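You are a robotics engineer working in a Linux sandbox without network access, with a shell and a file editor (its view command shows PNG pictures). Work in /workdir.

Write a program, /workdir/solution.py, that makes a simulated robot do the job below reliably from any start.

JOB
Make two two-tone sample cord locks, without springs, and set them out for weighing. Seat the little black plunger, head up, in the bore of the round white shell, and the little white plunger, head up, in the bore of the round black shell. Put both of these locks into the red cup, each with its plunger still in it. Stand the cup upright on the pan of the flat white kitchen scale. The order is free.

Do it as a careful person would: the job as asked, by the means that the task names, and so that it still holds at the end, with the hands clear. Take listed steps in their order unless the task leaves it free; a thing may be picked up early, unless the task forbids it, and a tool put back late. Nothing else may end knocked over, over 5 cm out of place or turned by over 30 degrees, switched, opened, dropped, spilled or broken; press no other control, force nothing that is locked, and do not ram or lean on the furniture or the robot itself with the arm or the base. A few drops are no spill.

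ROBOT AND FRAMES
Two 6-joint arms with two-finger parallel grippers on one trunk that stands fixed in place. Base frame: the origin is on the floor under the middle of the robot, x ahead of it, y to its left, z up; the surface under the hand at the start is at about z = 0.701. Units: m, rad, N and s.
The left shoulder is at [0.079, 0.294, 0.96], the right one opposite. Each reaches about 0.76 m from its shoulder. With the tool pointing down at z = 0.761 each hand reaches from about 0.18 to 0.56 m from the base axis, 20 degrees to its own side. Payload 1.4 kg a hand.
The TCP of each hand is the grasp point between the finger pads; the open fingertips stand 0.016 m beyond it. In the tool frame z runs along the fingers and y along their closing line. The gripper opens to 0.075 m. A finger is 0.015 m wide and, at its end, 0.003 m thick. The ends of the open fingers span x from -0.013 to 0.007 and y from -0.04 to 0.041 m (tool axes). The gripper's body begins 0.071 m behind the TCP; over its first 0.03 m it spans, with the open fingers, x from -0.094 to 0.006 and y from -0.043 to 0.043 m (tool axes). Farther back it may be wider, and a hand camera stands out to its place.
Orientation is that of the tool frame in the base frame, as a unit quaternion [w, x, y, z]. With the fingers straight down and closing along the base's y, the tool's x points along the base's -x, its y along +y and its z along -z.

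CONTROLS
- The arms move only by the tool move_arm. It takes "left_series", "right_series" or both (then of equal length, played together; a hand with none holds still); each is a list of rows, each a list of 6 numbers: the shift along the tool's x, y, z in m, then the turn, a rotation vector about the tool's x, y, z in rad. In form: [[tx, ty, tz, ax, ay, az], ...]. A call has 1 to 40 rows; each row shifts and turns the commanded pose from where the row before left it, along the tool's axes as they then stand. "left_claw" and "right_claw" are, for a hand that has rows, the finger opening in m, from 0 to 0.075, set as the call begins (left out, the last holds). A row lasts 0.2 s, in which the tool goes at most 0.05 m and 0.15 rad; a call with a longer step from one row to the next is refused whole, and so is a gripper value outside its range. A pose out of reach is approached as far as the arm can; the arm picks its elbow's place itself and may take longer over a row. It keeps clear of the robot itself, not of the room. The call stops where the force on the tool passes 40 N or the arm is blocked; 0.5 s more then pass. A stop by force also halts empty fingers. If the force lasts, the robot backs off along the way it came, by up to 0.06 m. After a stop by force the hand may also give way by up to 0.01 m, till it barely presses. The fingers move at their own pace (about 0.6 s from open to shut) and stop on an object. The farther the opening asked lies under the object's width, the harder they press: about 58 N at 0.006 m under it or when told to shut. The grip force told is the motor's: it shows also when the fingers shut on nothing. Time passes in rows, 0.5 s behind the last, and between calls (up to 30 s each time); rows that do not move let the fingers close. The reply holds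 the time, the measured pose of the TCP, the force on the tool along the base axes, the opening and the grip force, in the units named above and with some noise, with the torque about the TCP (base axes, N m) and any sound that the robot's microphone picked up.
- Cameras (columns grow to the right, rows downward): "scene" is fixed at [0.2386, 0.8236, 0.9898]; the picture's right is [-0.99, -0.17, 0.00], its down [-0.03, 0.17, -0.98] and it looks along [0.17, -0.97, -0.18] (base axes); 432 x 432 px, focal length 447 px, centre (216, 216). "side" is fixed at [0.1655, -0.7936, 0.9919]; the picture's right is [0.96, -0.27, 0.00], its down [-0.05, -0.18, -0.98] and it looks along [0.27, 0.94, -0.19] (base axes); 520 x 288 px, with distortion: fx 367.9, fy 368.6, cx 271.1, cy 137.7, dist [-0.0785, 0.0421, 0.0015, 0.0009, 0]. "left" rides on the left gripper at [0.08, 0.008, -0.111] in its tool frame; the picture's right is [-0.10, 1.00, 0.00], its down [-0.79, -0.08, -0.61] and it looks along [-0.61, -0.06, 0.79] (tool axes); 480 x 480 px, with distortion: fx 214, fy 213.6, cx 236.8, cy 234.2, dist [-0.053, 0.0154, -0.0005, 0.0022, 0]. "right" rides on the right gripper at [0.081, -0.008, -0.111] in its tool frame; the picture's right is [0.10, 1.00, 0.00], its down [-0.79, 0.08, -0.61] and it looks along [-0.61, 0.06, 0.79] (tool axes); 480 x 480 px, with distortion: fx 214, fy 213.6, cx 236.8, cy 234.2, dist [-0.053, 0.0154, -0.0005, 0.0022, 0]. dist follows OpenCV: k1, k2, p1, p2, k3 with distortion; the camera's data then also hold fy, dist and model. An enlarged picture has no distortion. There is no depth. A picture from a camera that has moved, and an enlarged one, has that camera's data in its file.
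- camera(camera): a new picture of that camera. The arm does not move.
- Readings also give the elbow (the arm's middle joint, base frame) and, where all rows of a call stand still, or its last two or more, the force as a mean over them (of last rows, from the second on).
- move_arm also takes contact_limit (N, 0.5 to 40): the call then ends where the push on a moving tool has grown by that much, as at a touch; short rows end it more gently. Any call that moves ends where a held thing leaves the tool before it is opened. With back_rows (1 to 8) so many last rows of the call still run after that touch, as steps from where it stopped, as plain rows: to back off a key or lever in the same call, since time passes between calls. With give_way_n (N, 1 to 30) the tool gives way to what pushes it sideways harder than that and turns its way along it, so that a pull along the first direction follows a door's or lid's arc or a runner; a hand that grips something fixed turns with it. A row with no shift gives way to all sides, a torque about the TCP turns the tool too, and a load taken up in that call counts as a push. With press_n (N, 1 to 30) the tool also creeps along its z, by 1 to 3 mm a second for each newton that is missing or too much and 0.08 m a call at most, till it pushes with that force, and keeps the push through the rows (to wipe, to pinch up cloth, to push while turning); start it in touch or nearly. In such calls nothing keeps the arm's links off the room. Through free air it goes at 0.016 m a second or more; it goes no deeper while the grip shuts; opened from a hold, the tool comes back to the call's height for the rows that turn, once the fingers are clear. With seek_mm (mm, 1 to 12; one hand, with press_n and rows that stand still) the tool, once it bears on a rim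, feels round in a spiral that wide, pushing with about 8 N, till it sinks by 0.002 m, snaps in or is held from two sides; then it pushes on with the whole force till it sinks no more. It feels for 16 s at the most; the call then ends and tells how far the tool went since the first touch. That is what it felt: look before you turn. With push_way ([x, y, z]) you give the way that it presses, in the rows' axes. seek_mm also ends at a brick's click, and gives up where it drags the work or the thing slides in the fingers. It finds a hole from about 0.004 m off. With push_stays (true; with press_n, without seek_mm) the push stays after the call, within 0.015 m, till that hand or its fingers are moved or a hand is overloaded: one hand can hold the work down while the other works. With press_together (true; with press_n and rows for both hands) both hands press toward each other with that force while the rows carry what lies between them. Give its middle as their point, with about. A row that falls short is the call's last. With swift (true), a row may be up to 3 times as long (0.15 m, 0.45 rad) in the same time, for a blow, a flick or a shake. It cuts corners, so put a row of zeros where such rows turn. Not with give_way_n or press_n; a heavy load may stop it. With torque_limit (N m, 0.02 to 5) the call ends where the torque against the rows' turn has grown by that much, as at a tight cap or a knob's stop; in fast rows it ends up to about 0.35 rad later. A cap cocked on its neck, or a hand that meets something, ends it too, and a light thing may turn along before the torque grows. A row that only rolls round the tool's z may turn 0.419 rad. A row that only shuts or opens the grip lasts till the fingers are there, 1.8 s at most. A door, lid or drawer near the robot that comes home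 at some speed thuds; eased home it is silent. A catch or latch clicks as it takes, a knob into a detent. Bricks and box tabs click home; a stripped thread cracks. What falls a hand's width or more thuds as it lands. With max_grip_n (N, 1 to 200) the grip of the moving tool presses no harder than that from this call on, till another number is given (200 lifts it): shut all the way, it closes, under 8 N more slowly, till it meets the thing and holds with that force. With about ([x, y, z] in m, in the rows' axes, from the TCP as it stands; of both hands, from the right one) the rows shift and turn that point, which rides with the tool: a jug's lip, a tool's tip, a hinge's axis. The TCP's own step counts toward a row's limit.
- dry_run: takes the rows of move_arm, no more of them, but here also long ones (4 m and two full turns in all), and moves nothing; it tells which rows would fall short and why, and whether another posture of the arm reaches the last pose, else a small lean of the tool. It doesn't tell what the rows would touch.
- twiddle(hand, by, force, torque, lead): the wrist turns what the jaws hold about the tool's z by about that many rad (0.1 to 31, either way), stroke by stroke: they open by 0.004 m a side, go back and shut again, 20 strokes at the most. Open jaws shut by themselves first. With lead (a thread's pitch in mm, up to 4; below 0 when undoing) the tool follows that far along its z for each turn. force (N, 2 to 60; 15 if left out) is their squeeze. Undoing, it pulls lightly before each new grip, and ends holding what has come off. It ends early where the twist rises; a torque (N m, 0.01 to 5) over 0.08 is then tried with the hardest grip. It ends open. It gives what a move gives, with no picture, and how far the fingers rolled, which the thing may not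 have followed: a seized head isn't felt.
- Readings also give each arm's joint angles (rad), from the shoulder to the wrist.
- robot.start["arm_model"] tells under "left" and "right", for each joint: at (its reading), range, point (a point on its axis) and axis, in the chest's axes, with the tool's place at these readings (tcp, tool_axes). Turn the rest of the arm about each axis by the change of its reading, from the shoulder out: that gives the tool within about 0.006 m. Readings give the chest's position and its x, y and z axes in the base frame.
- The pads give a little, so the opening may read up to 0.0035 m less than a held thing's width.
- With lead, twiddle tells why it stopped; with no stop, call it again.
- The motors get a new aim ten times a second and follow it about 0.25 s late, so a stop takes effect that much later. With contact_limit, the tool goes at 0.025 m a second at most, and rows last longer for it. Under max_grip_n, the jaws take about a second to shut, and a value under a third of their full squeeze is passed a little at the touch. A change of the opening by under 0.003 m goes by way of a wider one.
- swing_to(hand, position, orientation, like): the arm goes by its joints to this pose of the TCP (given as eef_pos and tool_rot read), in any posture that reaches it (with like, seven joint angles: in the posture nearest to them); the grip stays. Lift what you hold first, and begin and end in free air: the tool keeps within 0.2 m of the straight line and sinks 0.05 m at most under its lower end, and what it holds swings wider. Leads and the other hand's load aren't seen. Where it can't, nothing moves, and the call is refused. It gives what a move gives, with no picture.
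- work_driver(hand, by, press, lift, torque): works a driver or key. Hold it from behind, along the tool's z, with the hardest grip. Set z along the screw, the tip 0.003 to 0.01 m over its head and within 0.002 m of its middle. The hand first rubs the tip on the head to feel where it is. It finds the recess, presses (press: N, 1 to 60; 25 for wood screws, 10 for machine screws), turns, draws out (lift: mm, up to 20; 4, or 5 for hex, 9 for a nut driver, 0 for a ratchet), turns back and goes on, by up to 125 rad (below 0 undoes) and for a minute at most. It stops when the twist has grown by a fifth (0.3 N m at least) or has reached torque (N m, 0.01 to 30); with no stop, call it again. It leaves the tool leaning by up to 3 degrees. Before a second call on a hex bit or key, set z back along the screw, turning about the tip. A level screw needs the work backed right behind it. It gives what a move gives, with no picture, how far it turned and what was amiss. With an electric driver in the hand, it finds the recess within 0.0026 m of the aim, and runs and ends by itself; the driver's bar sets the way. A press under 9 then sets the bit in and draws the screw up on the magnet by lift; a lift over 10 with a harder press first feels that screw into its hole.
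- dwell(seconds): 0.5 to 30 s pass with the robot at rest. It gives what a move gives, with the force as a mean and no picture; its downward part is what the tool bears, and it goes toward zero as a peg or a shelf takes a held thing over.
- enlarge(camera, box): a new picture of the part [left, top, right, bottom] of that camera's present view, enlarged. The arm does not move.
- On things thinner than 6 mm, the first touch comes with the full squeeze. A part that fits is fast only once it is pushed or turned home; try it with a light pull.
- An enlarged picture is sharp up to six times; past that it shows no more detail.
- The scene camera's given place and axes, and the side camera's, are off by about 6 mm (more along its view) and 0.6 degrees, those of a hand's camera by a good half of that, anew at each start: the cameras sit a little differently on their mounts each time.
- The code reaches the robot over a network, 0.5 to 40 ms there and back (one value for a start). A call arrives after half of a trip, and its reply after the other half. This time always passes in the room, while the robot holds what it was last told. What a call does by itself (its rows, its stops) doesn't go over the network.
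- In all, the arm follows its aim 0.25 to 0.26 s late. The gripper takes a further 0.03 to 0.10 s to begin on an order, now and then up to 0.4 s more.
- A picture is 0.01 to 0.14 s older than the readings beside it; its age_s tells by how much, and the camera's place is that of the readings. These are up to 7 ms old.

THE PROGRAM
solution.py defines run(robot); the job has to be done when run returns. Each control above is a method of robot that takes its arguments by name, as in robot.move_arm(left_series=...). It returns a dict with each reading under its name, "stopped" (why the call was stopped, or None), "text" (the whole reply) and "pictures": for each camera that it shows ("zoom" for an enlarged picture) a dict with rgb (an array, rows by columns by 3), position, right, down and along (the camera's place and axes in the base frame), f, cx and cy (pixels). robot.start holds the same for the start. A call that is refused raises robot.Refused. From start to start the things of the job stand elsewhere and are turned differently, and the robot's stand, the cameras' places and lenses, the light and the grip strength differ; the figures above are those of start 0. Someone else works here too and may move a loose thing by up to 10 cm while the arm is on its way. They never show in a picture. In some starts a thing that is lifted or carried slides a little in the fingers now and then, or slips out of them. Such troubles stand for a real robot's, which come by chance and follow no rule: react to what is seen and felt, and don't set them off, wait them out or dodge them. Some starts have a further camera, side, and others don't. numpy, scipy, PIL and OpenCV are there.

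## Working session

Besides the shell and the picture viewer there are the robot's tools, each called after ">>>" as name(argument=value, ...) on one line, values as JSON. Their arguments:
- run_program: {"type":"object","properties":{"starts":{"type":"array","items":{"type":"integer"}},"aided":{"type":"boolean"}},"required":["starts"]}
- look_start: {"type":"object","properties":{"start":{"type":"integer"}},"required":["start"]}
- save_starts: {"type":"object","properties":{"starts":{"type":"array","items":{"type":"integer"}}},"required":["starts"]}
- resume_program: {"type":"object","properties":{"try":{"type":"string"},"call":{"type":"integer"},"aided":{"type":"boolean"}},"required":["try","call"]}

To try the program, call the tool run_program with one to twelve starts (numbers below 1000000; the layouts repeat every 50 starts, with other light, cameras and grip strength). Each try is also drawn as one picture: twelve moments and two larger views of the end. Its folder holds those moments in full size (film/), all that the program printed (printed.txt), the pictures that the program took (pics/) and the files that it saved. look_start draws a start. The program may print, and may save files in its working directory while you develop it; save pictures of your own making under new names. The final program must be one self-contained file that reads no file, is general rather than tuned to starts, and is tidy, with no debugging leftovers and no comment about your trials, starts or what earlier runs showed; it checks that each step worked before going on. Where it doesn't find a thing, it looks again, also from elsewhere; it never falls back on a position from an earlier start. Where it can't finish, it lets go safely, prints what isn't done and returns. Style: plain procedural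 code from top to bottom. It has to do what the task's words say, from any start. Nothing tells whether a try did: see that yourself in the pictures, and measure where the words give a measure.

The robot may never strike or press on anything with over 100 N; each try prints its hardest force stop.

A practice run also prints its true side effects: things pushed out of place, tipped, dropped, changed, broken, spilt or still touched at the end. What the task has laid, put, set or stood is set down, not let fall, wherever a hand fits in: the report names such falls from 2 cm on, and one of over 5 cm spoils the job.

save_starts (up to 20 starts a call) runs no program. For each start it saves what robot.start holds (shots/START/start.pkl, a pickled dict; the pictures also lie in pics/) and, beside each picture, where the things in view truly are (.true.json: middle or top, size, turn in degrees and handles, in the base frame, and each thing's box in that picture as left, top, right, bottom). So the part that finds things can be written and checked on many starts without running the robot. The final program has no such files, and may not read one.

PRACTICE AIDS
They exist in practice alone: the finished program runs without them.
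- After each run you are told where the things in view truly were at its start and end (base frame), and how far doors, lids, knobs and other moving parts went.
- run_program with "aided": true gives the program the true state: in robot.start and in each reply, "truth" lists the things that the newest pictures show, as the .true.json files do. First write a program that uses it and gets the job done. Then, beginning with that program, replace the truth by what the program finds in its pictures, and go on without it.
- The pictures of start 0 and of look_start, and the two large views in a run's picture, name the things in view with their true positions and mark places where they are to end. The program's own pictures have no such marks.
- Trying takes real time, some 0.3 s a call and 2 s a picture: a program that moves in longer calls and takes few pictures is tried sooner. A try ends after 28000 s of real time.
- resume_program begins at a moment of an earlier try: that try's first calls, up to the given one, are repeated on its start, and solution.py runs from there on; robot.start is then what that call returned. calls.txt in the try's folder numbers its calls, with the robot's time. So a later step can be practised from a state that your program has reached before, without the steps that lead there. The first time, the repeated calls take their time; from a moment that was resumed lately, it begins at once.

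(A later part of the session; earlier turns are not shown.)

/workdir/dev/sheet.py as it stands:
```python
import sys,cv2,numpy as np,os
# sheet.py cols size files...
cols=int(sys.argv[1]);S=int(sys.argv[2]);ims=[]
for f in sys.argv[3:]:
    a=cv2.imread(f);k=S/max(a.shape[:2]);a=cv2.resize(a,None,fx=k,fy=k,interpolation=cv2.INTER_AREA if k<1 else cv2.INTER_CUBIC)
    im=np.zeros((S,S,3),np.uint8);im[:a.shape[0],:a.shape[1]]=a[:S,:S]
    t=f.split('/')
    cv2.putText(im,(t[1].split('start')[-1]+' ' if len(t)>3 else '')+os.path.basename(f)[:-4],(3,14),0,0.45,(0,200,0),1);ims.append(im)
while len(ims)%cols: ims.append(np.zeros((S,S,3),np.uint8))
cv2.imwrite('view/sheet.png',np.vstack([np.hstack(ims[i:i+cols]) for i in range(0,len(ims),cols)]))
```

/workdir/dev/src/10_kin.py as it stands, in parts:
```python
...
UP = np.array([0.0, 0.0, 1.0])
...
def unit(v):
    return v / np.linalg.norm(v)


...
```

>>> run_program(starts=[1,2,3,4,5,22], aided=true)

```text
start 1: the program ran to its end; ended at 44 s after 38 calls; force stops 0; side effects: none; picture: runs/010_start1/film.png
truly, at the start (base frame, m): cord lock plunger middle [0.341, -0.04, 0.709], turned -123.0 degrees; shell bore top [0.316, 0.046, 0.702], turned -124.0 degrees; cord lock plunger middle [0.261, -0.028, 0.709], turned -68.0 degrees; shell bore top [0.368, 0.05, 0.702], turned -14.0 degrees; cord lock shell middle [0.368, 0.05, 0.709], turned -14.0 degrees; red cup for rejects middle [0.51, 0.09, 0.734], turned -90.0 degrees; cord lock shell middle [0.316, 0.046, 0.709], turned -124.0 degrees; kitchen scale pan top [0.708, 0.06, 0.719], turned -90.0 degrees; captive push button middle [0.509, 0.251, 0.724], slid to -0.0 (shut 0.0, open 0.003); cord lock middle [0.508, 0.229,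 0.718], turned 20.0 degrees; cord lock middle [0.509, 0.251, 0.717], turned -157.0 degrees; cord lock middle [0.513, 0.276, 0.718], turned 151.0 degrees; captive push button middle [0.51, 0.283, 0.717], slid to -0.0 (shut 0.0, open 0.003); cord lock middle [0.523, 0.209, 0.718], turned -3.0 degrees; captive push button middle [0.522, 0.217, 0.716], slid to -0.0 (shut 0.0, open 0.003); cord lock middle [0.532, 0.274, 0.718], turned 180.0 degrees
truly, at the end (base frame, m): cord lock plunger middle [0.341, -0.04, 0.709], turned -123.0 degrees; shell bore top [0.316, 0.046, 0.702], turned -124.0 degrees; cord lock plunger middle [0.261, -0.028, 0.709], turned -68.0 degrees; shell bore top [0.368, 0.05, 0.702], turned -14.0 degrees; cord lock shell middle [0.368, 0.05, 0.709], turned -14.0 degrees; red cup for rejects middle [0.51, 0.09, 0.734], turned -90.0 degrees; cord lock shell middle [0.316, 0.046, 0.709], turned -124.0 degrees; kitchen scale pan top [0.708, 0.06, 0.719], turned -90.0 degrees; captive push button middle [0.51, 0.283, 0.717], slid to -0.0 (shut 0.0, open 0.003); cord lock middle [0.513, 0.276, 0.718], turned 151.0 degrees; cord lock middle [0.527, 0.298, 0.718], turned -66.0 degrees; captive push button middle [0.509, 0.251, 0.724], slid to -0.0 (shut 0.0, open 0.003); cord lock middle [0.509, 0.251, 0.717], turned -157.0 degrees; captive push button middle [0.53, 0.281, 0.716], slid to -0.0 (shut 0.0, open 0.003); cord lock middle [0.532, 0.274, 0.718], turned 180.0 degrees; cord lock middle [0.508, 0.229, 0.718], turned 20.0 degrees
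truly, parts that move: captive push button slides from 0 (shut) to 3 (open) mm: -0 at the start, -0 to -0 on the way, -0 at the end; kitchen scale tare button slides from 0 (shut) to 2 (open) mm: -0 at the start, -0 to -0 on the way, -0 at the end
left [0.4 0.1 0.7] err [1.4 3.1 0.7]
band [ 1.7 12.8  4.7  3.6  4.7  3.5] sd [1.4 1.8 5.7 2.  0.9 1.7]
left [0.3 0.  0.7] err [2.  1.1 1.1]
right [ 0.3 -0.   0.7] err [1.9 0.1 0.9]
band [ 5.5 14.1  2.3  7.1  5.4  6.2] sd [1.  5.3 4.6 2.7 2.  1.4]
right [ 0.3 -0.   0.7] err [-0.   0.2 -2.7]

start 2: the program ran to its end; ended at 44 s after 38 calls; force stops 0; side effects: none; picture: runs/010_start2/film.png
truly, at the start (base frame, m): cord lock plunger middle [0.303, 0.046, 0.709], turned 101.0 degrees; shell bore top [0.396, 0.047, 0.702], turned 139.0 degrees; cord lock plunger middle [0.333, -0.121, 0.709], turned 163.0 degrees; shell bore top [0.44, 0.181, 0.702], turned -18.0 degrees; cord lock shell middle [0.44, 0.181, 0.709], turned -18.0 degrees; red cup for rejects middle [0.51, 0.14, 0.734], turned -90.0 degrees; cord lock shell middle [0.396, 0.047, 0.709], turned 139.0 degrees; kitchen scale pan top [0.708, 0.11, 0.719], turned -90.0 degrees; cord lock middle [0.508, 0.279, 0.718], turned 20.0 degrees; captive push button middle [0.509, 0.3, 0.724], slid to -0.0 (shut 0.0, open 0.003); cord lock middle [0.523, 0.259, 0.718], turned -3.0 degrees; cord lock middle [0.509, 0.3, 0.717], turned -157.0 degrees; cord lock middle [0.513, 0.326, 0.718], turned 151.0 degrees; cord lock middle [0.541, 0.259, 0.718], turned -14.0 degrees; cord lock middle [0.539, 0.298, 0.718], turned 122.0 degrees; cord lock middle [0.532, 0.324, 0.718], turned 180.0 degrees
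truly, at the end (base frame, m): cord lock plunger middle [0.303, 0.046, 0.709], turned 101.0 degrees; shell bore top [0.396, 0.047, 0.702], turned 139.0 degrees; cord lock plunger middle [0.333, -0.121, 0.709], turned 163.0 degrees; shell bore top [0.44, 0.181, 0.702], turned -18.0 degrees; cord lock shell middle [0.44, 0.181, 0.709], turned -18.0 degrees; red cup for rejects middle [0.51, 0.14, 0.734], turned -90.0 degrees; cord lock shell middle [0.396, 0.047, 0.709], turned 139.0 degrees; kitchen scale pan top [0.708, 0.11, 0.719], turned -90.0 degrees; cord lock middle [0.513, 0.326, 0.718], turned 151.0 degrees; cord lock middle [0.527, 0.348, 0.718], turned -66.0 degrees; cord lock middle [0.509, 0.3, 0.717], turned -157.0 degrees; cord lock middle [0.508, 0.279, 0.718], turned 20.0 degrees; cord lock middle [0.532, 0.324, 0.718], turned 180.0 degrees; cord lock middle [0.539, 0.298, 0.718], turned 122.0 degrees; cord lock middle [0.55, 0.333, 0.717], turned 16.0 degrees; cord lock middle [0.523, 0.259, 0.718], turned -3.0 degrees
truly, parts that move: captive push button slides from 0 (shut) to 3 (open) mm: -0 at the start, -0 to -0 on the way, -0 at the end; kitchen scale tare button slides from 0 (shut) to 2 (open) mm: -0 at the start, -0 to -0 on the way, -0 at the end
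left [0.3 0.  0.7] err [ 1.5 -1.1  3.7]
band [ 4.8 14.2  8.3  3.9  4.6  5.2] sd [1.2 1.4 3.7 2.9 1.1 1.6]
left [0.4 0.2 0.7] err [-0.4  1.2  4.8]
left [0.4 0.  0.7] err [ 2.3  1.1 -0.9]
right [ 0.3 -0.1  0.7] err [ 2.9 -3.8  1.3]
band [ 2.7 13.8  4.9  4.4  4.7  4.6] sd [0.5 3.1 1.9 2.  1.1 0.7]

start 3: the program ran to its end; ended at 43 s after 38 calls; force stops 0; side effects: none; picture: runs/010_start3/film.png
truly, at the start (base frame, m): cord lock plunger middle [0.282, 0.036, 0.709], turned -89.0 degrees; shell bore top [0.288, 0.262, 0.702], turned 109.0 degrees; cord lock plunger middle [0.269, -0.068, 0.709], turned -19.0 degrees; shell bore top [0.399, 0.109, 0.702], turned 107.0 degrees; cord lock shell middle [0.399, 0.109, 0.709], turned 107.0 degrees; red cup for rejects middle [0.51, 0.19, 0.734], turned -90.0 degrees; cord lock shell middle [0.288, 0.262, 0.709], turned 109.0 degrees; kitchen scale pan top [0.708, 0.16, 0.719], turned -90.0 degrees; cord lock middle [0.508, 0.329, 0.718], turned 20.0 degrees; cord lock middle [0.509, 0.35, 0.717], turned -157.0 degrees; cord lock middle [0.523, 0.309, 0.718], turned -3.0 degrees; cord lock middle [0.513, 0.376, 0.718], turned 151.0 degrees; cord lock middle [0.541, 0.309, 0.718], turned -14.0 degrees; cord lock middle [0.532, 0.374, 0.718], turned 180.0 degrees; cord lock middle [0.539, 0.348, 0.718], turned 122.0 degrees; cord lock middle [0.527, 0.398, 0.718], turned -66.0 degrees
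truly, at the end (base frame, m): shell bore top [0.288, 0.262, 0.702], turned 109.0 degrees; cord lock plunger middle [0.269, -0.068, 0.709], turned -19.0 degrees; shell bore top [0.399, 0.109, 0.702], turned 107.0 degrees; cord lock shell middle [0.399, 0.109, 0.709], turned 107.0 degrees; red cup for rejects middle [0.51, 0.19, 0.734], turned -90.0 degrees; cord lock shell middle [0.288, 0.262, 0.709], turned 109.0 degrees; kitchen scale pan top [0.708, 0.16, 0.719], turned -90.0 degrees; cord lock middle [0.513, 0.376, 0.718], turned 151.0 degrees; cord lock middle [0.509, 0.35, 0.717], turned -157.0 degrees; cord lock middle [0.508, 0.329, 0.718], turned 20.0 degrees; cord lock middle [0.527, 0.398, 0.718], turned -66.0 degrees; cord lock middle [0.532, 0.374, 0.718], turned 180.0 degrees; cord lock middle [0.523, 0.309, 0.718], turned -3.0 degrees; cord lock middle [0.539, 0.348, 0.718], turned 122.0 degrees; cord lock middle [0.55, 0.383, 0.717], turned 16.0 degrees; cord lock middle [0.555, 0.364, 0.718], turned 96.0 degrees
truly, parts that move: kitchen scale tare button slides from 0 (shut) to 2 (open) mm: -0 at the start, -0 to -0 on the way, -0 at the end
left [0.3 0.  0.7] err [ 1.5 -0.7 -0.9]
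band [ 2.8 14.4  4.4  5.5  4.4  4.1] sd [0.7 1.9 3.3 1.5 0.8 1. ]
left [0.4 0.1 0.7] err [ 2.6 -1.9  0.7]
left [0.3 0.3 0.7] err [-2.9  0.7 -1.4]
right [ 0.3 -0.1  0.7] err [3.7 0.1 1.7]
band [ 4.7 14.   4.5  8.2  3.8  6. ] sd [0.9 0.9 2.  2.7 0.5 2.4]

start 4: the program ran to its end; ended at 41 s after 38 calls; force stops 0; side effects: none; picture: runs/010_start4/film.png
truly, at the start (base frame, m): cord lock plunger middle [0.288, -0.077, 0.709], turned -18.0 degrees; shell bore top [0.245, 0.185, 0.702], turned -74.0 degrees; cord lock plunger middle [0.298, 0.069, 0.709], turned -80.0 degrees; shell bore top [0.319, 0.193, 0.702], turned -51.0 degrees; cord lock shell middle [0.319, 0.193, 0.709], turned -51.0 degrees; red cup for rejects middle [0.47, 0.197, 0.734], turned -179.0 degrees; cord lock shell middle [0.245, 0.185, 0.709], turned -74.0 degrees; kitchen scale pan top [0.658, 0.16, 0.719], turned -90.0 degrees; captive push button middle [0.459, 0.35, 0.724], slid to -0.0 (shut 0.0, open 0.003); cord lock middle [0.463, 0.376, 0.718], turned 151.0 degrees; cord lock middle [0.459, 0.35, 0.717], turned -157.0 degrees; cord lock middle [0.458, 0.329, 0.718], turned 20.0 degrees; cord lock middle [0.477, 0.398, 0.718], turned -66.0 degrees; cord lock middle [0.482, 0.374, 0.718], turned 180.0 degrees; captive push button middle [0.472, 0.317, 0.716], slid to -0.0 (shut 0.0, open 0.003); cord lock middle [0.473, 0.309, 0.718], turned -3.0 degrees
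truly, at the end (base frame, m): cord lock plunger middle [0.288, -0.077, 0.709], turned -18.0 degrees; shell bore top [0.245, 0.185, 0.702], turned -74.0 degrees; cord lock plunger middle [0.298, 0.069, 0.709], turned -80.0 degrees; shell bore top [0.319, 0.193, 0.702], turned -51.0 degrees; cord lock shell middle [0.319, 0.193, 0.709], turned -51.0 degrees; red cup for rejects middle [0.47, 0.197, 0.734], turned -179.0 degrees; cord lock shell middle [0.245, 0.185, 0.709], turned -74.0 degrees; kitchen scale pan top [0.658, 0.16, 0.719], turned -90.0 degrees; captive push button middle [0.459, 0.35, 0.724], slid to -0.0 (shut 0.0, open 0.003); cord lock middle [0.463, 0.376, 0.718], turned 151.0 degrees; cord lock middle [0.459, 0.35, 0.717], turned -157.0 degrees; cord lock middle [0.458, 0.329, 0.718], turned 20.0 degrees; cord lock middle [0.477, 0.398, 0.718], turned -66.0 degrees; cord lock middle [0.482, 0.374, 0.718], turned 180.0 degrees; captive push button middle [0.472, 0.317, 0.716], slid to -0.0 (shut 0.0, open 0.003); captive push button middle [0.5, 0.383, 0.724], slid to -0.0 (shut 0.0, open 0.003)
truly, parts that move: captive push button slides from 0 (shut) to 3 (open) mm: -0 at the start, -0 to -0 on the way, -0 at the end; kitchen scale tare button slides from 0 (shut) to 2 (open) mm: -0 at the start, -0 to -0 on the way, -0 at the end
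left [0.3 0.1 0.7] err [2.4 0.3 0.7]
band [ 2.8 13.5  7.7  2.5  5.8  4.4] sd [1.6 0.9 0.9 0.4 1.6 2.2]
left [0.3 0.2 0.7] err [-1.5 -2.2 -1.5]
left [0.2 0.2 0.7] err [-2.3  0.3 -1.1]
right [ 0.3 -0.1  0.7] err [ 0.9 -1.5 -0.2]
band [ 4.4 12.9  5.8  4.1  6.   5.2] sd [0.5 1.2 2.2 1.5 1.7 1. ]

start 5: the program ran to its end; ended at 44 s after 38 calls; force stops 0; side effects: none; picture: runs/010_start5/film.png
truly, at the start (base frame, m): cord lock plunger middle [0.394, -0.016, 0.709], turned 123.0 degrees; shell bore top [0.289, 0.236, 0.702], turned -1.0 degrees; cord lock plunger middle [0.283, -0.115, 0.709], turned -14.0 degrees; shell bore top [0.269, 0.084, 0.702], turned 10.0 degrees; cord lock shell middle [0.269, 0.084, 0.709], turned 10.0 degrees; red cup for rejects middle [0.428, 0.148, 0.734], turned 95.0 degrees; cord lock shell middle [0.289, 0.236, 0.709], turned -1.0 degrees; kitchen scale pan top [0.658, 0.11, 0.719], turned -90.0 degrees; captive push button middle [0.459, 0.3, 0.724], slid to -0.0 (shut 0.0, open 0.003); cord lock middle [0.458, 0.279, 0.718], turned 20.0 degrees; cord lock middle [0.459, 0.3, 0.717], turned -157.0 degrees; cord lock middle [0.463, 0.326, 0.718], turned 151.0 degrees; cord lock middle [0.473, 0.259, 0.718], turned -3.0 degrees; captive push button middle [0.472, 0.267, 0.716], slid to -0.0 (shut 0.0, open 0.003); cord lock middle [0.477, 0.348, 0.718], turned -66.0 degrees; cord lock middle [0.482, 0.324, 0.718], turned 180.0 degrees
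truly, at the end (base frame, m): cord lock plunger middle [0.394, -0.016, 0.709], turned 123.0 degrees; shell bore top [0.289, 0.236, 0.702], turned -1.0 degrees; cord lock plunger middle [0.283, -0.115, 0.709], turned -14.0 degrees; shell bore top [0.269, 0.084, 0.702], turned 10.0 degrees; cord lock shell middle [0.269, 0.084, 0.709], turned 10.0 degrees; red cup for rejects middle [0.428, 0.148, 0.734], turned 95.0 degrees; cord lock shell middle [0.289, 0.236, 0.709], turned -1.0 degrees; kitchen scale pan top [0.658, 0.11, 0.719], turned -90.0 degrees; captive push button middle [0.459, 0.3, 0.724], slid to -0.0 (shut 0.0, open 0.003); cord lock middle [0.463, 0.326, 0.718], turned 151.0 degrees; cord lock middle [0.477, 0.348, 0.718], turned -66.0 degrees; cord lock middle [0.459, 0.3, 0.717], turned -157.0 degrees; captive push button middle [0.483, 0.353, 0.716], slid to -0.0 (shut 0.0, open 0.003); captive push button middle [0.48, 0.331, 0.716], slid to -0.0 (shut 0.0, open 0.003); cord lock middle [0.458, 0.279, 0.718], turned 20.0 degrees; cord lock middle [0.482, 0.324, 0.718], turned 180.0 degrees
truly, parts that move: captive push button slides from 0 (shut) to 3 (open) mm: -0 at the start, -0 to -0 on the way, -0 at the end; kitchen scale tare button slides from 0 (shut) to 2 (open) mm: -0 at the start, -0 to -0 on the way, -0 at the end
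left [0.3 0.1 0.7] err [1.5 1.5 0.3]
band [ 3.7 12.6  4.   4.7  5.4  3.4] sd [0.5 1.2 2.  1.5 1.1 1.3]
left [0.3 0.2 0.7] err [-2.2 -0.2 -1.6]
right [ 0.4 -0.   0.7] err [ 3.2 -2.1  0.2]
band [ 3.2 15.1  7.3  1.5  3.4  3.4] sd [0.4 1.7 3.9 1.8 0.9 1. ]
right [ 0.3 -0.1  0.7] err [-3.  -2.1 -1.5]

start 22: the program ran to its end; ended at 38 s after 28 calls; force stops 0; side effects: none; picture: runs/010_start22/film.png
truly, at the start (base frame, m): cord lock plunger middle [0.262, -0.199, 0.709], turned 111.0 degrees; shell bore top [0.191, 0.052, 0.702], turned 39.0 degrees; cord lock plunger middle [0.23, -0.115, 0.709], turned 74.0 degrees; shell bore top [0.239, -0.045, 0.702], turned -111.0 degrees; cord lock shell middle [0.239, -0.045, 0.709], turned -111.0 degrees; red cup for rejects middle [0.414, 0.091, 0.734], turned -5.0 degrees; cord lock shell middle [0.191, 0.052, 0.709], turned 39.0 degrees; kitchen scale pan top [0.608, 0.06, 0.719], turned -90.0 degrees; captive push button middle [0.409, 0.25, 0.724], slid to -0.0 (shut 0.0, open 0.003); cord lock middle [0.408, 0.229, 0.718], turned 20.0 degrees; cord lock middle [0.423, 0.209, 0.718], turned -3.0 degrees; cord lock middle [0.409, 0.25, 0.717], turned -157.0 degrees; cord lock middle [0.441, 0.209, 0.718], turned -14.0 degrees; cord lock middle [0.439, 0.248, 0.718], turned 122.0 degrees; cord lock middle [0.413, 0.276, 0.718], turned 151.0 degrees; captive push button middle [0.41, 0.283, 0.717], slid to -0.0 (shut 0.0, open 0.003)
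truly, at the end (base frame, m): cord lock plunger middle [0.262, -0.199, 0.709], turned 111.0 degrees; shell bore top [0.191, 0.052, 0.702], turned 39.0 degrees; cord lock plunger middle [0.23, -0.115, 0.709], turned 74.0 degrees; shell bore top [0.239, -0.045, 0.702], turned -111.0 degrees; cord lock shell middle [0.239, -0.045, 0.709], turned -111.0 degrees; red cup for rejects middle [0.414, 0.091, 0.734], turned -5.0 degrees; cord lock shell middle [0.191, 0.052, 0.709], turned 39.0 degrees; kitchen scale pan top [0.608, 0.06, 0.719], turned -90.0 degrees; cord lock middle [0.427, 0.298, 0.718], turned -66.0 degrees; captive push button middle [0.41, 0.283, 0.717], slid to -0.0 (shut 0.0, open 0.003); cord lock middle [0.413, 0.276, 0.718], turned 151.0 degrees; captive push button middle [0.409, 0.25, 0.724], slid to -0.0 (shut 0.0, open 0.003); captive push button middle [0.45, 0.283, 0.724], slid to -0.0 (shut 0.0, open 0.003); cord lock middle [0.432, 0.274, 0.718], turned 180.0 degrees; cord lock middle [0.461, 0.306, 0.718], turned -26.0 degrees; cord lock middle [0.409, 0.25, 0.717], turned -157.0 degrees
truly, parts that move: captive push button slides from 0 (shut) to 3 (open) mm: -0 at the start, -0 to -0 on the way, -0 at the end; kitchen scale tare button slides from 0 (shut) to 2 (open) mm: -0 at the start, -0 to -0 on the way, -0 at the end
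["left hand out of reach, approached as far as the arm can: row 20 (row 20: the arm would meet the robot's body; short by 0.011 m and 0.052 rad)"] None
right [ 0.3 -0.2  0.7] err [ 1.5 -1.4 -0.9]
band [ 4.8 11.5  2.9  3.1  6.5  4.4] sd [2.9 2.2 2.  1.3 1.6 3.5]
right [ 0.2 -0.1  0.7] err [ 1.4 -0.3  2.3]
right [ 0.2 -0.   0.7] err [1.2 1.9 0.3]
```

```bash
cd /workdir; ls runs; cat runs/01*/printed.txt | cut -c1-200; python3 dev/sheet.py 6 320 $(ls runs/01*/pics/*zoom.png)
```

```text
004_start0
005_start0
006_start0
007_start0
008_start0
009_start0
010_start1
010_start2
010_start22
010_start3
010_start4
010_start5
left [0.4 0.1 0.7] err [1.4 3.1 0.7]
band [ 1.7 12.8  4.7  3.6  4.7  3.5] sd [1.4 1.8 5.7 2.  0.9 1.7]
left [0.3 0.  0.7] err [2.  1.1 1.1]
right [ 0.3 -0.   0.7] err [1.9 0.1 0.9]
band [ 5.5 14.1  2.3  7.1  5.4  6.2] sd [1.  5.3 4.6 2.7 2.  1.4]
right [ 0.3 -0.   0.7] err [-0.   0.2 -2.7]
left [0.3 0.  0.7] err [ 1.5 -1.1  3.7]
band [ 4.8 14.2  8.3  3.9  4.6  5.2] sd [1.2 1.4 3.7 2.9 1.1 1.6]
left [0.4 0.2 0.7] err [-0.4  1.2  4.8]
left [0.4 0.  0.7] err [ 2.3  1.1 -0.9]
right [ 0.3 -0.1  0.7] err [ 2.9 -3.8  1.3]
band [ 2.7 13.8  4.9  4.4  4.7  4.6] sd [0.5 3.1 1.9 2.  1.1 0.7]
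["left hand out of reach, approached as far as the arm can: row 20 (row 20: the arm would meet the robot's body; short by 0.011 m and 0.052 rad)"] None
right [ 0.3 -0.2  0.7] err [ 1.5 -1.4 -0.9]
band [ 4.8 11.5  2.9  3.1  6.5  4.4] sd [2.9 2.2 2.  1.3 1.6 3.5]
right [ 0.2 -0.1  0.7] err [ 1.4 -0.3  2.3]
right [ 0.2 -0.   0.7] err [1.2 1.9 0.3]
left [0.3 0.  0.7] err [ 1.5 -0.7 -0.9]
band [ 2.8 14.4  4.4  5.5  4.4  4.1] sd [0.7 1.9 3.3 1.5 0.8 1. ]
left [0.4 0.1 0.7] err [ 2.6 -1.9  0.7]
left [0.3 0.3 0.7] err [-2.9  0.7 -1.4]
right [ 0.3 -0.1  0.7] err [3.7 0.1 1.7]
band [ 4.7 14.   4.5  8.2  3.8  6. ] sd [0.9 0.9 2.  2.7 0.5 2.4]
left [0.3 0.1 0.7] err [2.4 0.3 0.7]
band [ 2.8 13.5  7.7  2.5  5.8  4.4] sd [1.6 0.9 0.9 0.4 1.6 2.2]
left [0.3 0.2 0.7] err [-1.5 -2.2 -1.5]
left [0.2 0.2 0.7] err [-2.3  0.3 -1.1]
right [ 0.3 -0.1  0.7] err [ 0.9 -1.5 -0.2]
band [ 4.4 12.9  5.8  4.1  6.   5.2] sd [0.5 1.2 2.2 1.5 1.7 1. ]
left [0.3 0.1 0.7] err [1.5 1.5 0.3]
band [ 3.7 12.6  4.   4.7  5.4  3.4] sd [0.5 1.2 2.  1.5 1.1 1.3]
left [0.3 0.2 0.7] err [-2.2 -0.2 -1.6]
right [ 0.4 -0.   0.7] err [ 3.2 -2.1  0.2]
band [ 3.2 15.1  7.3  1.5  3.4  3.4] sd [0.4 1.7 3.9 1.8 0.9 1. ]
right [ 0.3 -0.1  0.7] err [-3.  -2.1 -1.5]
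```

View /workdir/view/sheet.png

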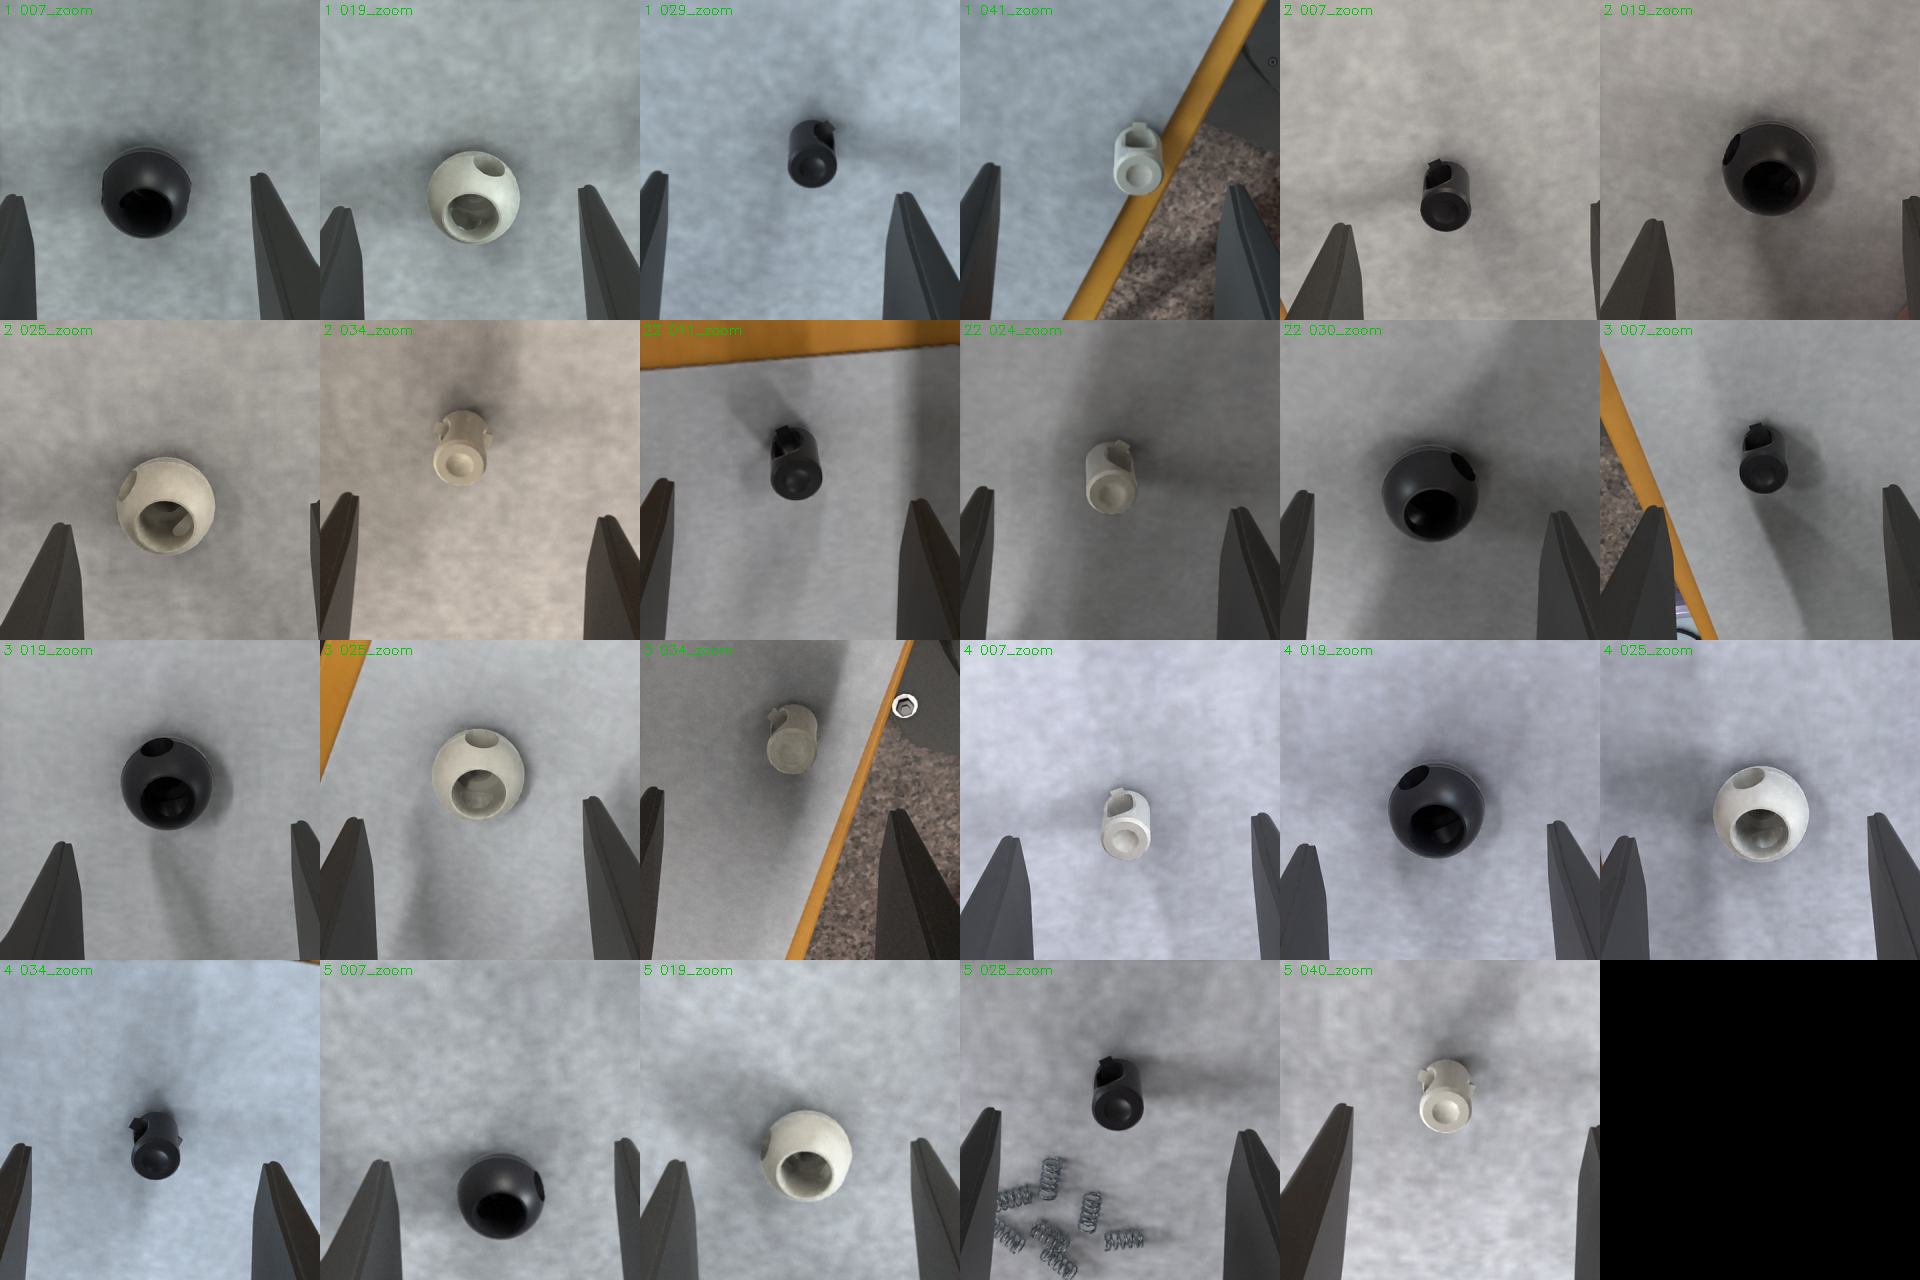

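```bash
cd /workdir; python3 - <<'E'
import cv2,numpy as np
L=[('010_start4/pics/007',(187,275)),('010_start5/pics/040',(248,205)),('010_start2/pics/034',(210,190)),('010_start4/pics/025',(242,262)),('010_start5/pics/019',(250,290)),('010_start4/pics/019',(235,255))]
o=[]
for f,(u,v) in L:
    a=cv2.imread(f'runs/{f}_zoom.png')[v-85:v+85,u-85:u+85]
    if f=='010_start4/pics/019': a=(255*(a/255.)**0.5).astype(np.uint8)
    o.append(cv2.resize(a,None,fx=3,fy=3,interpolation=cv2.INTER_CUBIC))
cv2.imwrite('view/a.png',np.vstack([np.hstack(o[:3]),np.hstack(o[3:])]))
E
```

```text
(no output)
```

View /workdir/view/a.png

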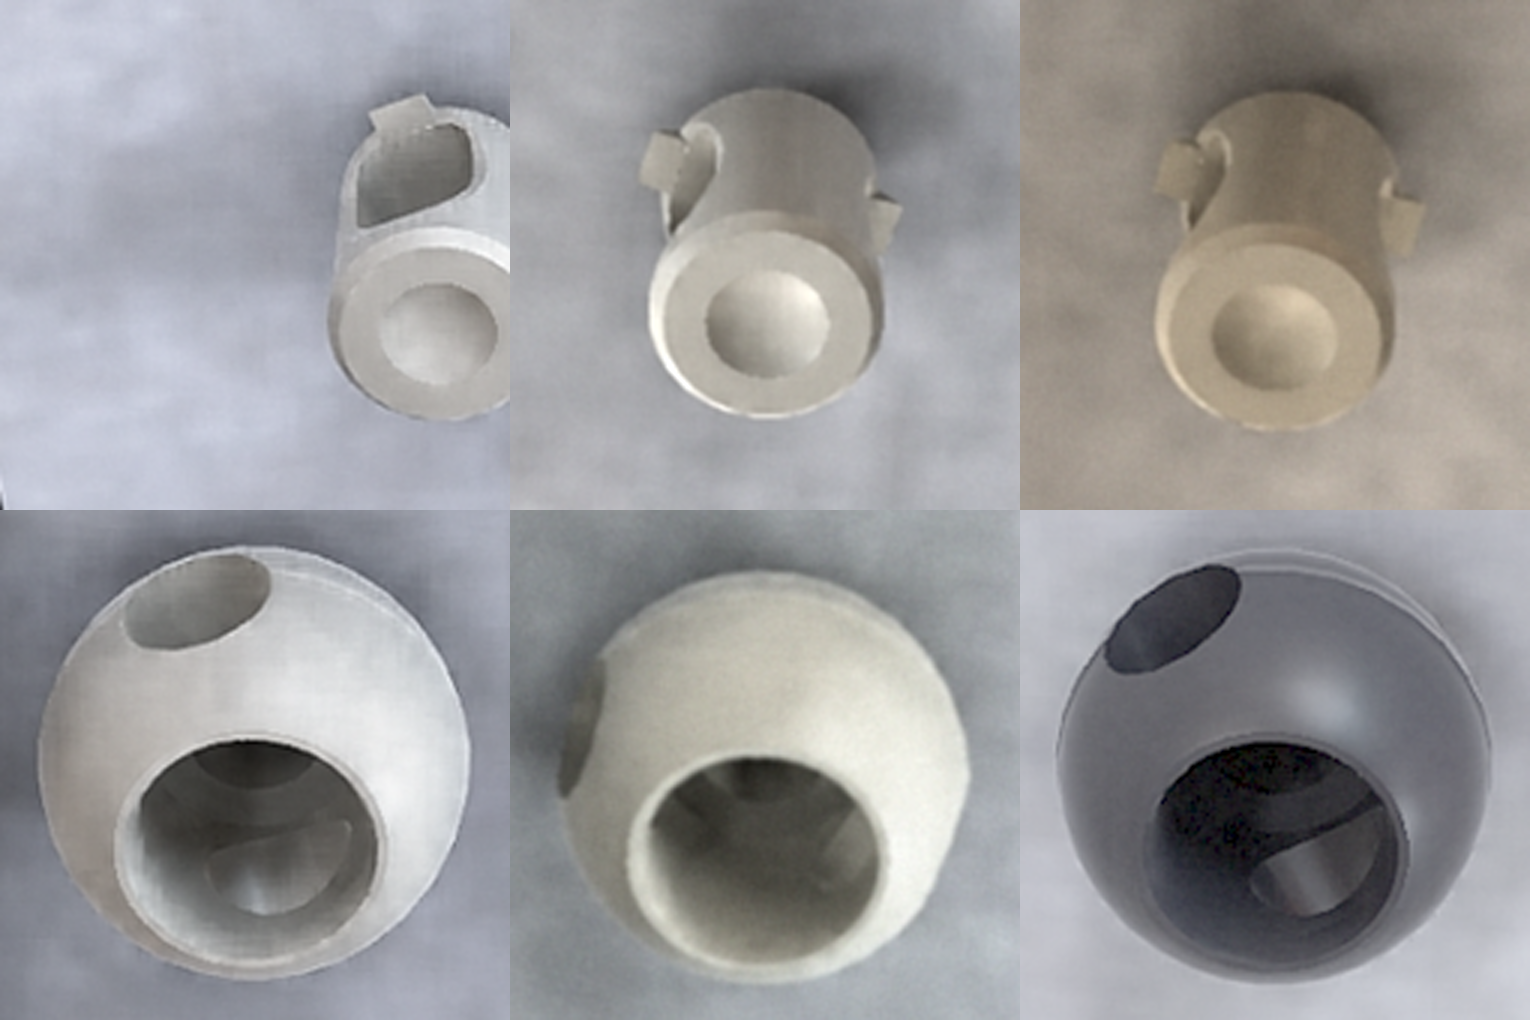

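```bash
cd /workdir; cat > dev/src/30_fit.py <<'E'


# ---------------------------------------------------------------- fitting parts in enlarged pictures
# Places and directions in this section are in the camera's own frame.

BALL = 0.0095  # a shell is a ball of this radius,
BALL_BELOW, BALL_ABOVE = 0.0082, 0.0076  # cut off so far below and above its middle,
BORE = 0.0054  # with a bore of this radius
PEG, PEG_HEIGHT = 0.0049, 0.015  # a plunger's radius and height


def camera_axes(picture):
    axes = np.column_stack([picture["right"], picture["down"], picture["along"]])
    u, _, vt = np.linalg.svd(axes)
    return u @ vt


def pixels(picture, points):
    return points[..., :2] / points[..., 2:] * picture["f"] + [picture["cx"], picture["cy"]]


def ray(picture, pixel):
    return np.array([(pixel[0] - picture["cx"]) / picture["f"], (pixel[1] - picture["cy"]) / picture["f"], 1.0])


def edge_channels(picture, blur=0.8):
    """Brightness and warmth of colour, scaled so that their edges count alike."""
    rgb = picture["rgb"].astype(np.float32)
    grey = rgb @ np.float32([0.3, 0.5, 0.2])
    warmth = 3.0 * (0.5 * (rgb[..., 0] + rgb[..., 1]) - rgb[..., 2] * np.median((rgb[..., 0] + rgb[..., 1] + 1) / (2 * rgb[..., 2] + 1)))
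    return np.dstack([cv2.GaussianBlur(grey, (0, 0), blur), cv2.GaussianBlur(warmth, (0, 0), blur + 0.5)])


def ring(middle, axis, radius, angles, toward):
    """Points and tangents of a circle; angle 0 lies on the side of the direction toward."""
    first = unit(toward - axis * (toward @ axis))
    second = np.cross(axis, first)
    cos, sin = np.cos(angles)[:, None], np.sin(angles)[:, None]
    return middle + radius * (cos * first + sin * second), cos * second - sin * first


def shell_outline(middle, axis, bore=False):
    """The curves that a shell shows: its limb and, if asked, the near edge of its bore."""
    view, distance = unit(middle), np.linalg.norm(middle)
    limb_middle = middle - view * BALL ** 2 / distance
    limb_radius = BALL * np.sqrt(1 - (BALL / distance) ** 2)
    curves = [ring(limb_middle, view, limb_radius, np.linspace(0, 2 * np.pi, 150, endpoint=False), np.array([0.0, 1.0, 0.0]))]
    if bore:
        curves.append(ring(middle + BALL_ABOVE * axis, axis, BORE, np.linspace(-1.2, 1.2, 36), -view))
    return curves


def plunger_outline(foot, axis):
    """The curves that a plunger shows: the near edge of its foot, its sides and the far edge of its head."""
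    view = unit(foot)
    head = foot + (PEG_HEIGHT - 0.0006) * axis
    way = -view if view @ axis < 0 else view
    arc = np.linspace(-1.5, 1.5, 40)
    curves = [ring(foot, axis, PEG, arc, way), ring(head, axis, PEG, np.pi + arc, way)]
    flanks = ring(foot, axis, PEG, np.array([-1, 1]) * np.arccos(min(1.0, PEG / np.linalg.norm(np.cross(foot, axis)))), -view)[0]
    for flank in flanks:
        heights = np.linspace(0.0005, PEG_HEIGHT - 0.001, 22)[:, None]
        curves.append((flank + heights * axis, np.tile(axis, (len(heights), 1))))
    return curves


def outline_in_picture(picture, curves):
    points, tangents = (np.vstack(part) for part in zip(*curves))
    at = pixels(picture, points)
    along = pixels(picture, points + 1e-4 * tangents) - at
    along /= np.linalg.norm(along, axis=1, keepdims=True) + 1e-12
    return at, along[:, ::-1] * [1, -1]


def edge_offsets(channels, at, normals, reach):
    """How far along each normal the nearest clear edge lies, and how strong it is."""
    steps = np.arange(-reach - 1, reach + 1.01, 0.5)
    profile = 0
    for slide in (-2.0, -1.0, 0.0, 1.0, 2.0):
        spots = (at + slide * normals[:, ::-1] * [1, -1])[:, None] + steps[:, None] * normals[:, None]
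        spots = spots.astype(np.float32)
        profile = profile + cv2.remap(channels, spots[..., 0], spots[..., 1], cv2.INTER_CUBIC, borderMode=cv2.BORDER_REPLICATE) / 5
    slope = np.linalg.norm(profile[:, 2:] - profile[:, :-2], axis=2)
    steps = steps[1:-1]
    peaks = (slope[:, 1:-1] >= slope[:, :-2]) & (slope[:, 1:-1] > slope[:, 2:])
    score = peaks * np.sqrt(slope[:, 1:-1]) * np.exp(-0.5 * (steps[1:-1] / (0.8 * reach)) ** 2)
    best, rows = score.argmax(axis=1) + 1, np.arange(len(at))
    before, top, after = slope[rows, best - 1], slope[rows, best], slope[rows, best + 1]
    offsets = steps[best] + 0.25 * np.clip((after - before) / np.maximum(2 * top - before - after, 1e-6), -1, 1)
    return offsets, np.where(score.max(axis=1) > 0, top, 0.0)


def fit_outline(picture, channels, outline, start, spread, hidden=None, reaches=(6, 4, 3, 2, 2)):
    """Moves an outline's parameters onto the edges. Returns them, the share that fits and their scatter."""
    values, spread = np.array(start, float), np.array(spread, float)
    for reach in reaches:
        at, normals = outline_in_picture(picture, outline(values))
        offsets, strength = edge_offsets(channels, at, normals, reach)
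        seen = np.all((at > 3) & (at < np.array(channels.shape[1::-1]) - 4), axis=1)
        if hidden is not None:
            seen &= ~hidden(at)
        trust = seen * np.clip((strength - 1.0) / 4.0, 0, 1)
        slopes = np.column_stack([((outline_in_picture(picture, outline(values + step))[0] - at) * normals).sum(axis=1) / step.sum()
                                  for step in np.diag(spread * 1e-3)])
        change = np.zeros(len(values))
        for width in np.geomspace(reach, 0.25 * reach, 6):
            miss = offsets - slopes @ change
            weight = trust / (1 + (miss / width) ** 2) ** 2
            normal = slopes.T @ (weight[:, None] * slopes) + np.diag(0.5 / spread ** 2)
            change = np.linalg.solve(normal, slopes.T @ (weight * offsets) + 0.5 * (start - values) / spread ** 2)
        values = values + change
    share = (trust * (np.abs(miss) < 0.8)).sum() / max(seen.sum(), 1)
    return values, share, np.sqrt(0.5 * np.diag(np.linalg.inv(normal)))


def best_shifts(picture, channels, curves, reach, count=3, hidden=None):
    """The shifts in the picture, up to reach, at which an outline lies best on edges."""
    at, normals = outline_in_picture(picture, curves)
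    if hidden is not None:
        at, normals = at[~hidden(at)], normals[~hidden(at)]
    smooth = cv2.GaussianBlur(channels, (0, 0), 1.2)
    dx, dy = (cv2.Sobel(smooth, cv2.CV_32F, a, b, scale=0.125) for a, b in ((1, 0), (0, 1)))
    size = np.sqrt((dx ** 2 + dy ** 2).sum(axis=2))
    scale = size / (size ** 2 + 2.0 ** 2) / (size + 1e-6)
    field = np.dstack([(dx ** 2 - dy ** 2).sum(axis=2) * scale, 2 * (dx * dy).sum(axis=2) * scale])
    field = cv2.GaussianBlur(field, (0, 0), 1.3)
    total = np.zeros((2 * reach + 1, 2 * reach + 1), np.float32)
    for (u, v), (nx, ny) in list(zip(np.round(at).astype(int), normals))[::2]:
        left, top = max(u - reach, 0), max(v - reach, 0)
        patch = field[top:max(v + reach + 1, 0), left:max(u + reach + 1, 0)] @ np.float32([nx * nx - ny * ny, 2 * nx * ny])
        total[top - v + reach:, left - u + reach:][:patch.shape[0], :patch.shape[1]] += patch
    shifts = []
    for _ in range(count):
        v, u = np.unravel_index(total.argmax(), total.shape)
        shifts.append(np.array([u - reach, v - reach], float))
        total[max(v - 6, 0):v + 7, max(u - 6, 0):u + 7] = -np.inf
    return shifts


def find_part(picture, kind, guess, axis, reach, hidden=None):
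    """Finds an upright shell's middle or plunger's foot near a guess. Returns it and the share that fits."""
    channels = edge_channels(picture)
    shape = shell_outline if kind == "shell" else plunger_outline
    best = (guess, 0.0)
    for scale in (1.0, 0.955, 1.045):
        place = guess * scale
        for shift in best_shifts(picture, channels, shape(place, axis), reach, 2, hidden):
            start = ray(picture, pixels(picture, place) + shift) * place[2]
            found, share, _ = fit_outline(picture, channels, lambda v: shape(v, axis), start, [0.01] * 3, hidden)
            if share > best[1]:
                best = (found, share)
        if best[1] > 0.7:
            break
    return best
E
cat > dev/tfit.py <<'E'
import pickle,glob,time,sys
for f in ('10_kin','30_fit'): exec(open(f'dev/src/{f}.py').read())
np.set_printoptions(linewidth=200,suppress=True,precision=2)
def draw(z,curves,w=100,k=2):
    at,_=outline_in_picture(z,curves);c=at.mean(0).round().astype(int)
    a=cv2.copyMakeBorder(z['rgb'][...,::-1],w,w,w,w,0)[c[1]:c[1]+2*w,c[0]:c[0]+2*w]
    a=cv2.resize(a,None,fx=k,fy=k,interpolation=cv2.INTER_CUBIC)
    for p in at[::2]: cv2.circle(a,tuple(np.round((p-c+w+0.5)*k-0.5).astype(int)),0,(0,0,255),-1)
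    return a
if __name__=='__main__':
  ims=[]
  for f in sorted(glob.glob('runs/010_*/log.pkl')):
    for e in pickle.load(open(f,'rb')):
        z=e['zoom'];C=camera_axes(z);kind=e['t']['name'].split()[-1]
        P=np.array(e['t']['centre']);P[2]=0.7092 if kind=='shell' else 0.701
        g=C.T@(P-z['position']);ax=C.T@UP;t=time.time()
        X,sh=find_part(z,kind,g,ax,120)
        print(f[5:-8],e['h'],kind,'off',(C@(X-g))*1000,'depth',round(1000*(X[2]-g[2]),1),round(sh,2),round(time.time()-t,2))
        ims.append(draw(z,shell_outline(X,ax,True) if kind=='shell' else plunger_outline(X,ax),80,2))
  while len(ims)%6: ims.append(ims[0]*0)
  cv2.imwrite('view/a.png',np.vstack([np.hstack(ims[i:i+6]) for i in range(0,len(ims),6)]))
  D=[]
  for kk,P0,qc,qm,r,z in pickle.load(open('runs/007_start0/log.pkl','rb')):
    C=camera_axes(z);g=C.T@(np.array([0.344,0.056,0.7092])-z['position'])
    X,sh=find_part(z,'shell',g,C.T@UP,80);D.append((X-g)*1000)
  print(np.mean(D,0),np.std(D,0),np.array(D)[:,2])
E
python3 dev/tfit.py
```

```text
010_start1 left shell off [ -4.31 -10.38   1.8 ] depth 5.2 0.74 0.09
010_start1 left shell off [-4.25 -9.42  4.3 ] depth 2.8 0.95 0.07
010_start1 right plunger off [-3.06  5.5  -7.27] depth 9.4 0.62 0.23
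010_start1 right plunger off [-4.71  2.79 -1.8 ] depth 4.0 0.67 0.23
010_start2 left plunger off [ -1.56 -10.57   1.77] depth 5.2 0.61 0.22
010_start2 left shell off [ 2.11 -1.81  4.99] depth -2.5 0.9 0.05
010_start2 left shell off [ 0.75 -4.3   9.13] depth -4.6 0.93 0.06
010_start2 right plunger off [ 4.12 -1.2  -3.28] depth 1.9 0.57 0.16
010_start22 right plunger off [ 2.52  5.39 -9.58] depth 11.0 0.53 0.17
010_start22 right plunger off [ 1.04  4.15 -1.09] depth 3.2 0.59 0.16
010_start22 right shell off [0.04 5.64 3.55] depth 0.4 0.79 0.06
010_start3 left plunger off [ -3.14 -10.77 -22.86] depth 24.9 0.64 0.19
010_start3 left shell off [ 0.65 -4.73 -9.55] depth 10.5 0.81 0.17
010_start3 left shell off [ 0.07 -2.55 -8.16] depth 7.9 0.97 0.07
010_start3 right plunger off [  1.43   0.31 -19.27] depth 15.2 0.64 0.25
010_start4 left plunger off [-0.91 -7.77  1.64] depth 3.4 0.66 0.17
010_start4 left shell off [-0.35 -5.56  0.72] depth 2.7 0.83 0.05
010_start4 left shell off [-0.58 -4.5   3.41] depth 0.0 1.0 0.06
010_start4 right plunger off [-0.43 10.29 -0.91] depth 6.9 0.58 0.17
010_start5 left shell off [ 1.52 -9.59 16.03] depth -7.2 0.16 0.19
010_start5 left shell off [  4.34 -11.84  -0.96] depth 8.4 0.81 0.17
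010_start5 right plunger off [ 0.95 -0.98 -2.64] depth 1.4 0.55 0.22
010_start5 right plunger off [-0.96  3.45 -9.66] depth 9.8 0.61 0.2
[-0.58 -2.64 -3.9 ] [0.28 0.14 0.14] [-3.67 -3.9  -3.94 -3.88 -3.96 -3.66 -4.06 -4.1  -4.02 -3.75 -3.89 -3.64 -3.84 -3.71 -3.77 -4.09 -3.98 -3.85 -4.04 -3.78 -3.7  -3.86 -3.82 -3.91 -3.73 -3.88 -3.85 -3.84 -4.16 -3.96 -3.84 -3.89 -3.91
 -4.14 -3.92 -4.02 -4.07 -4.   -3.96 -4.1 ]
```

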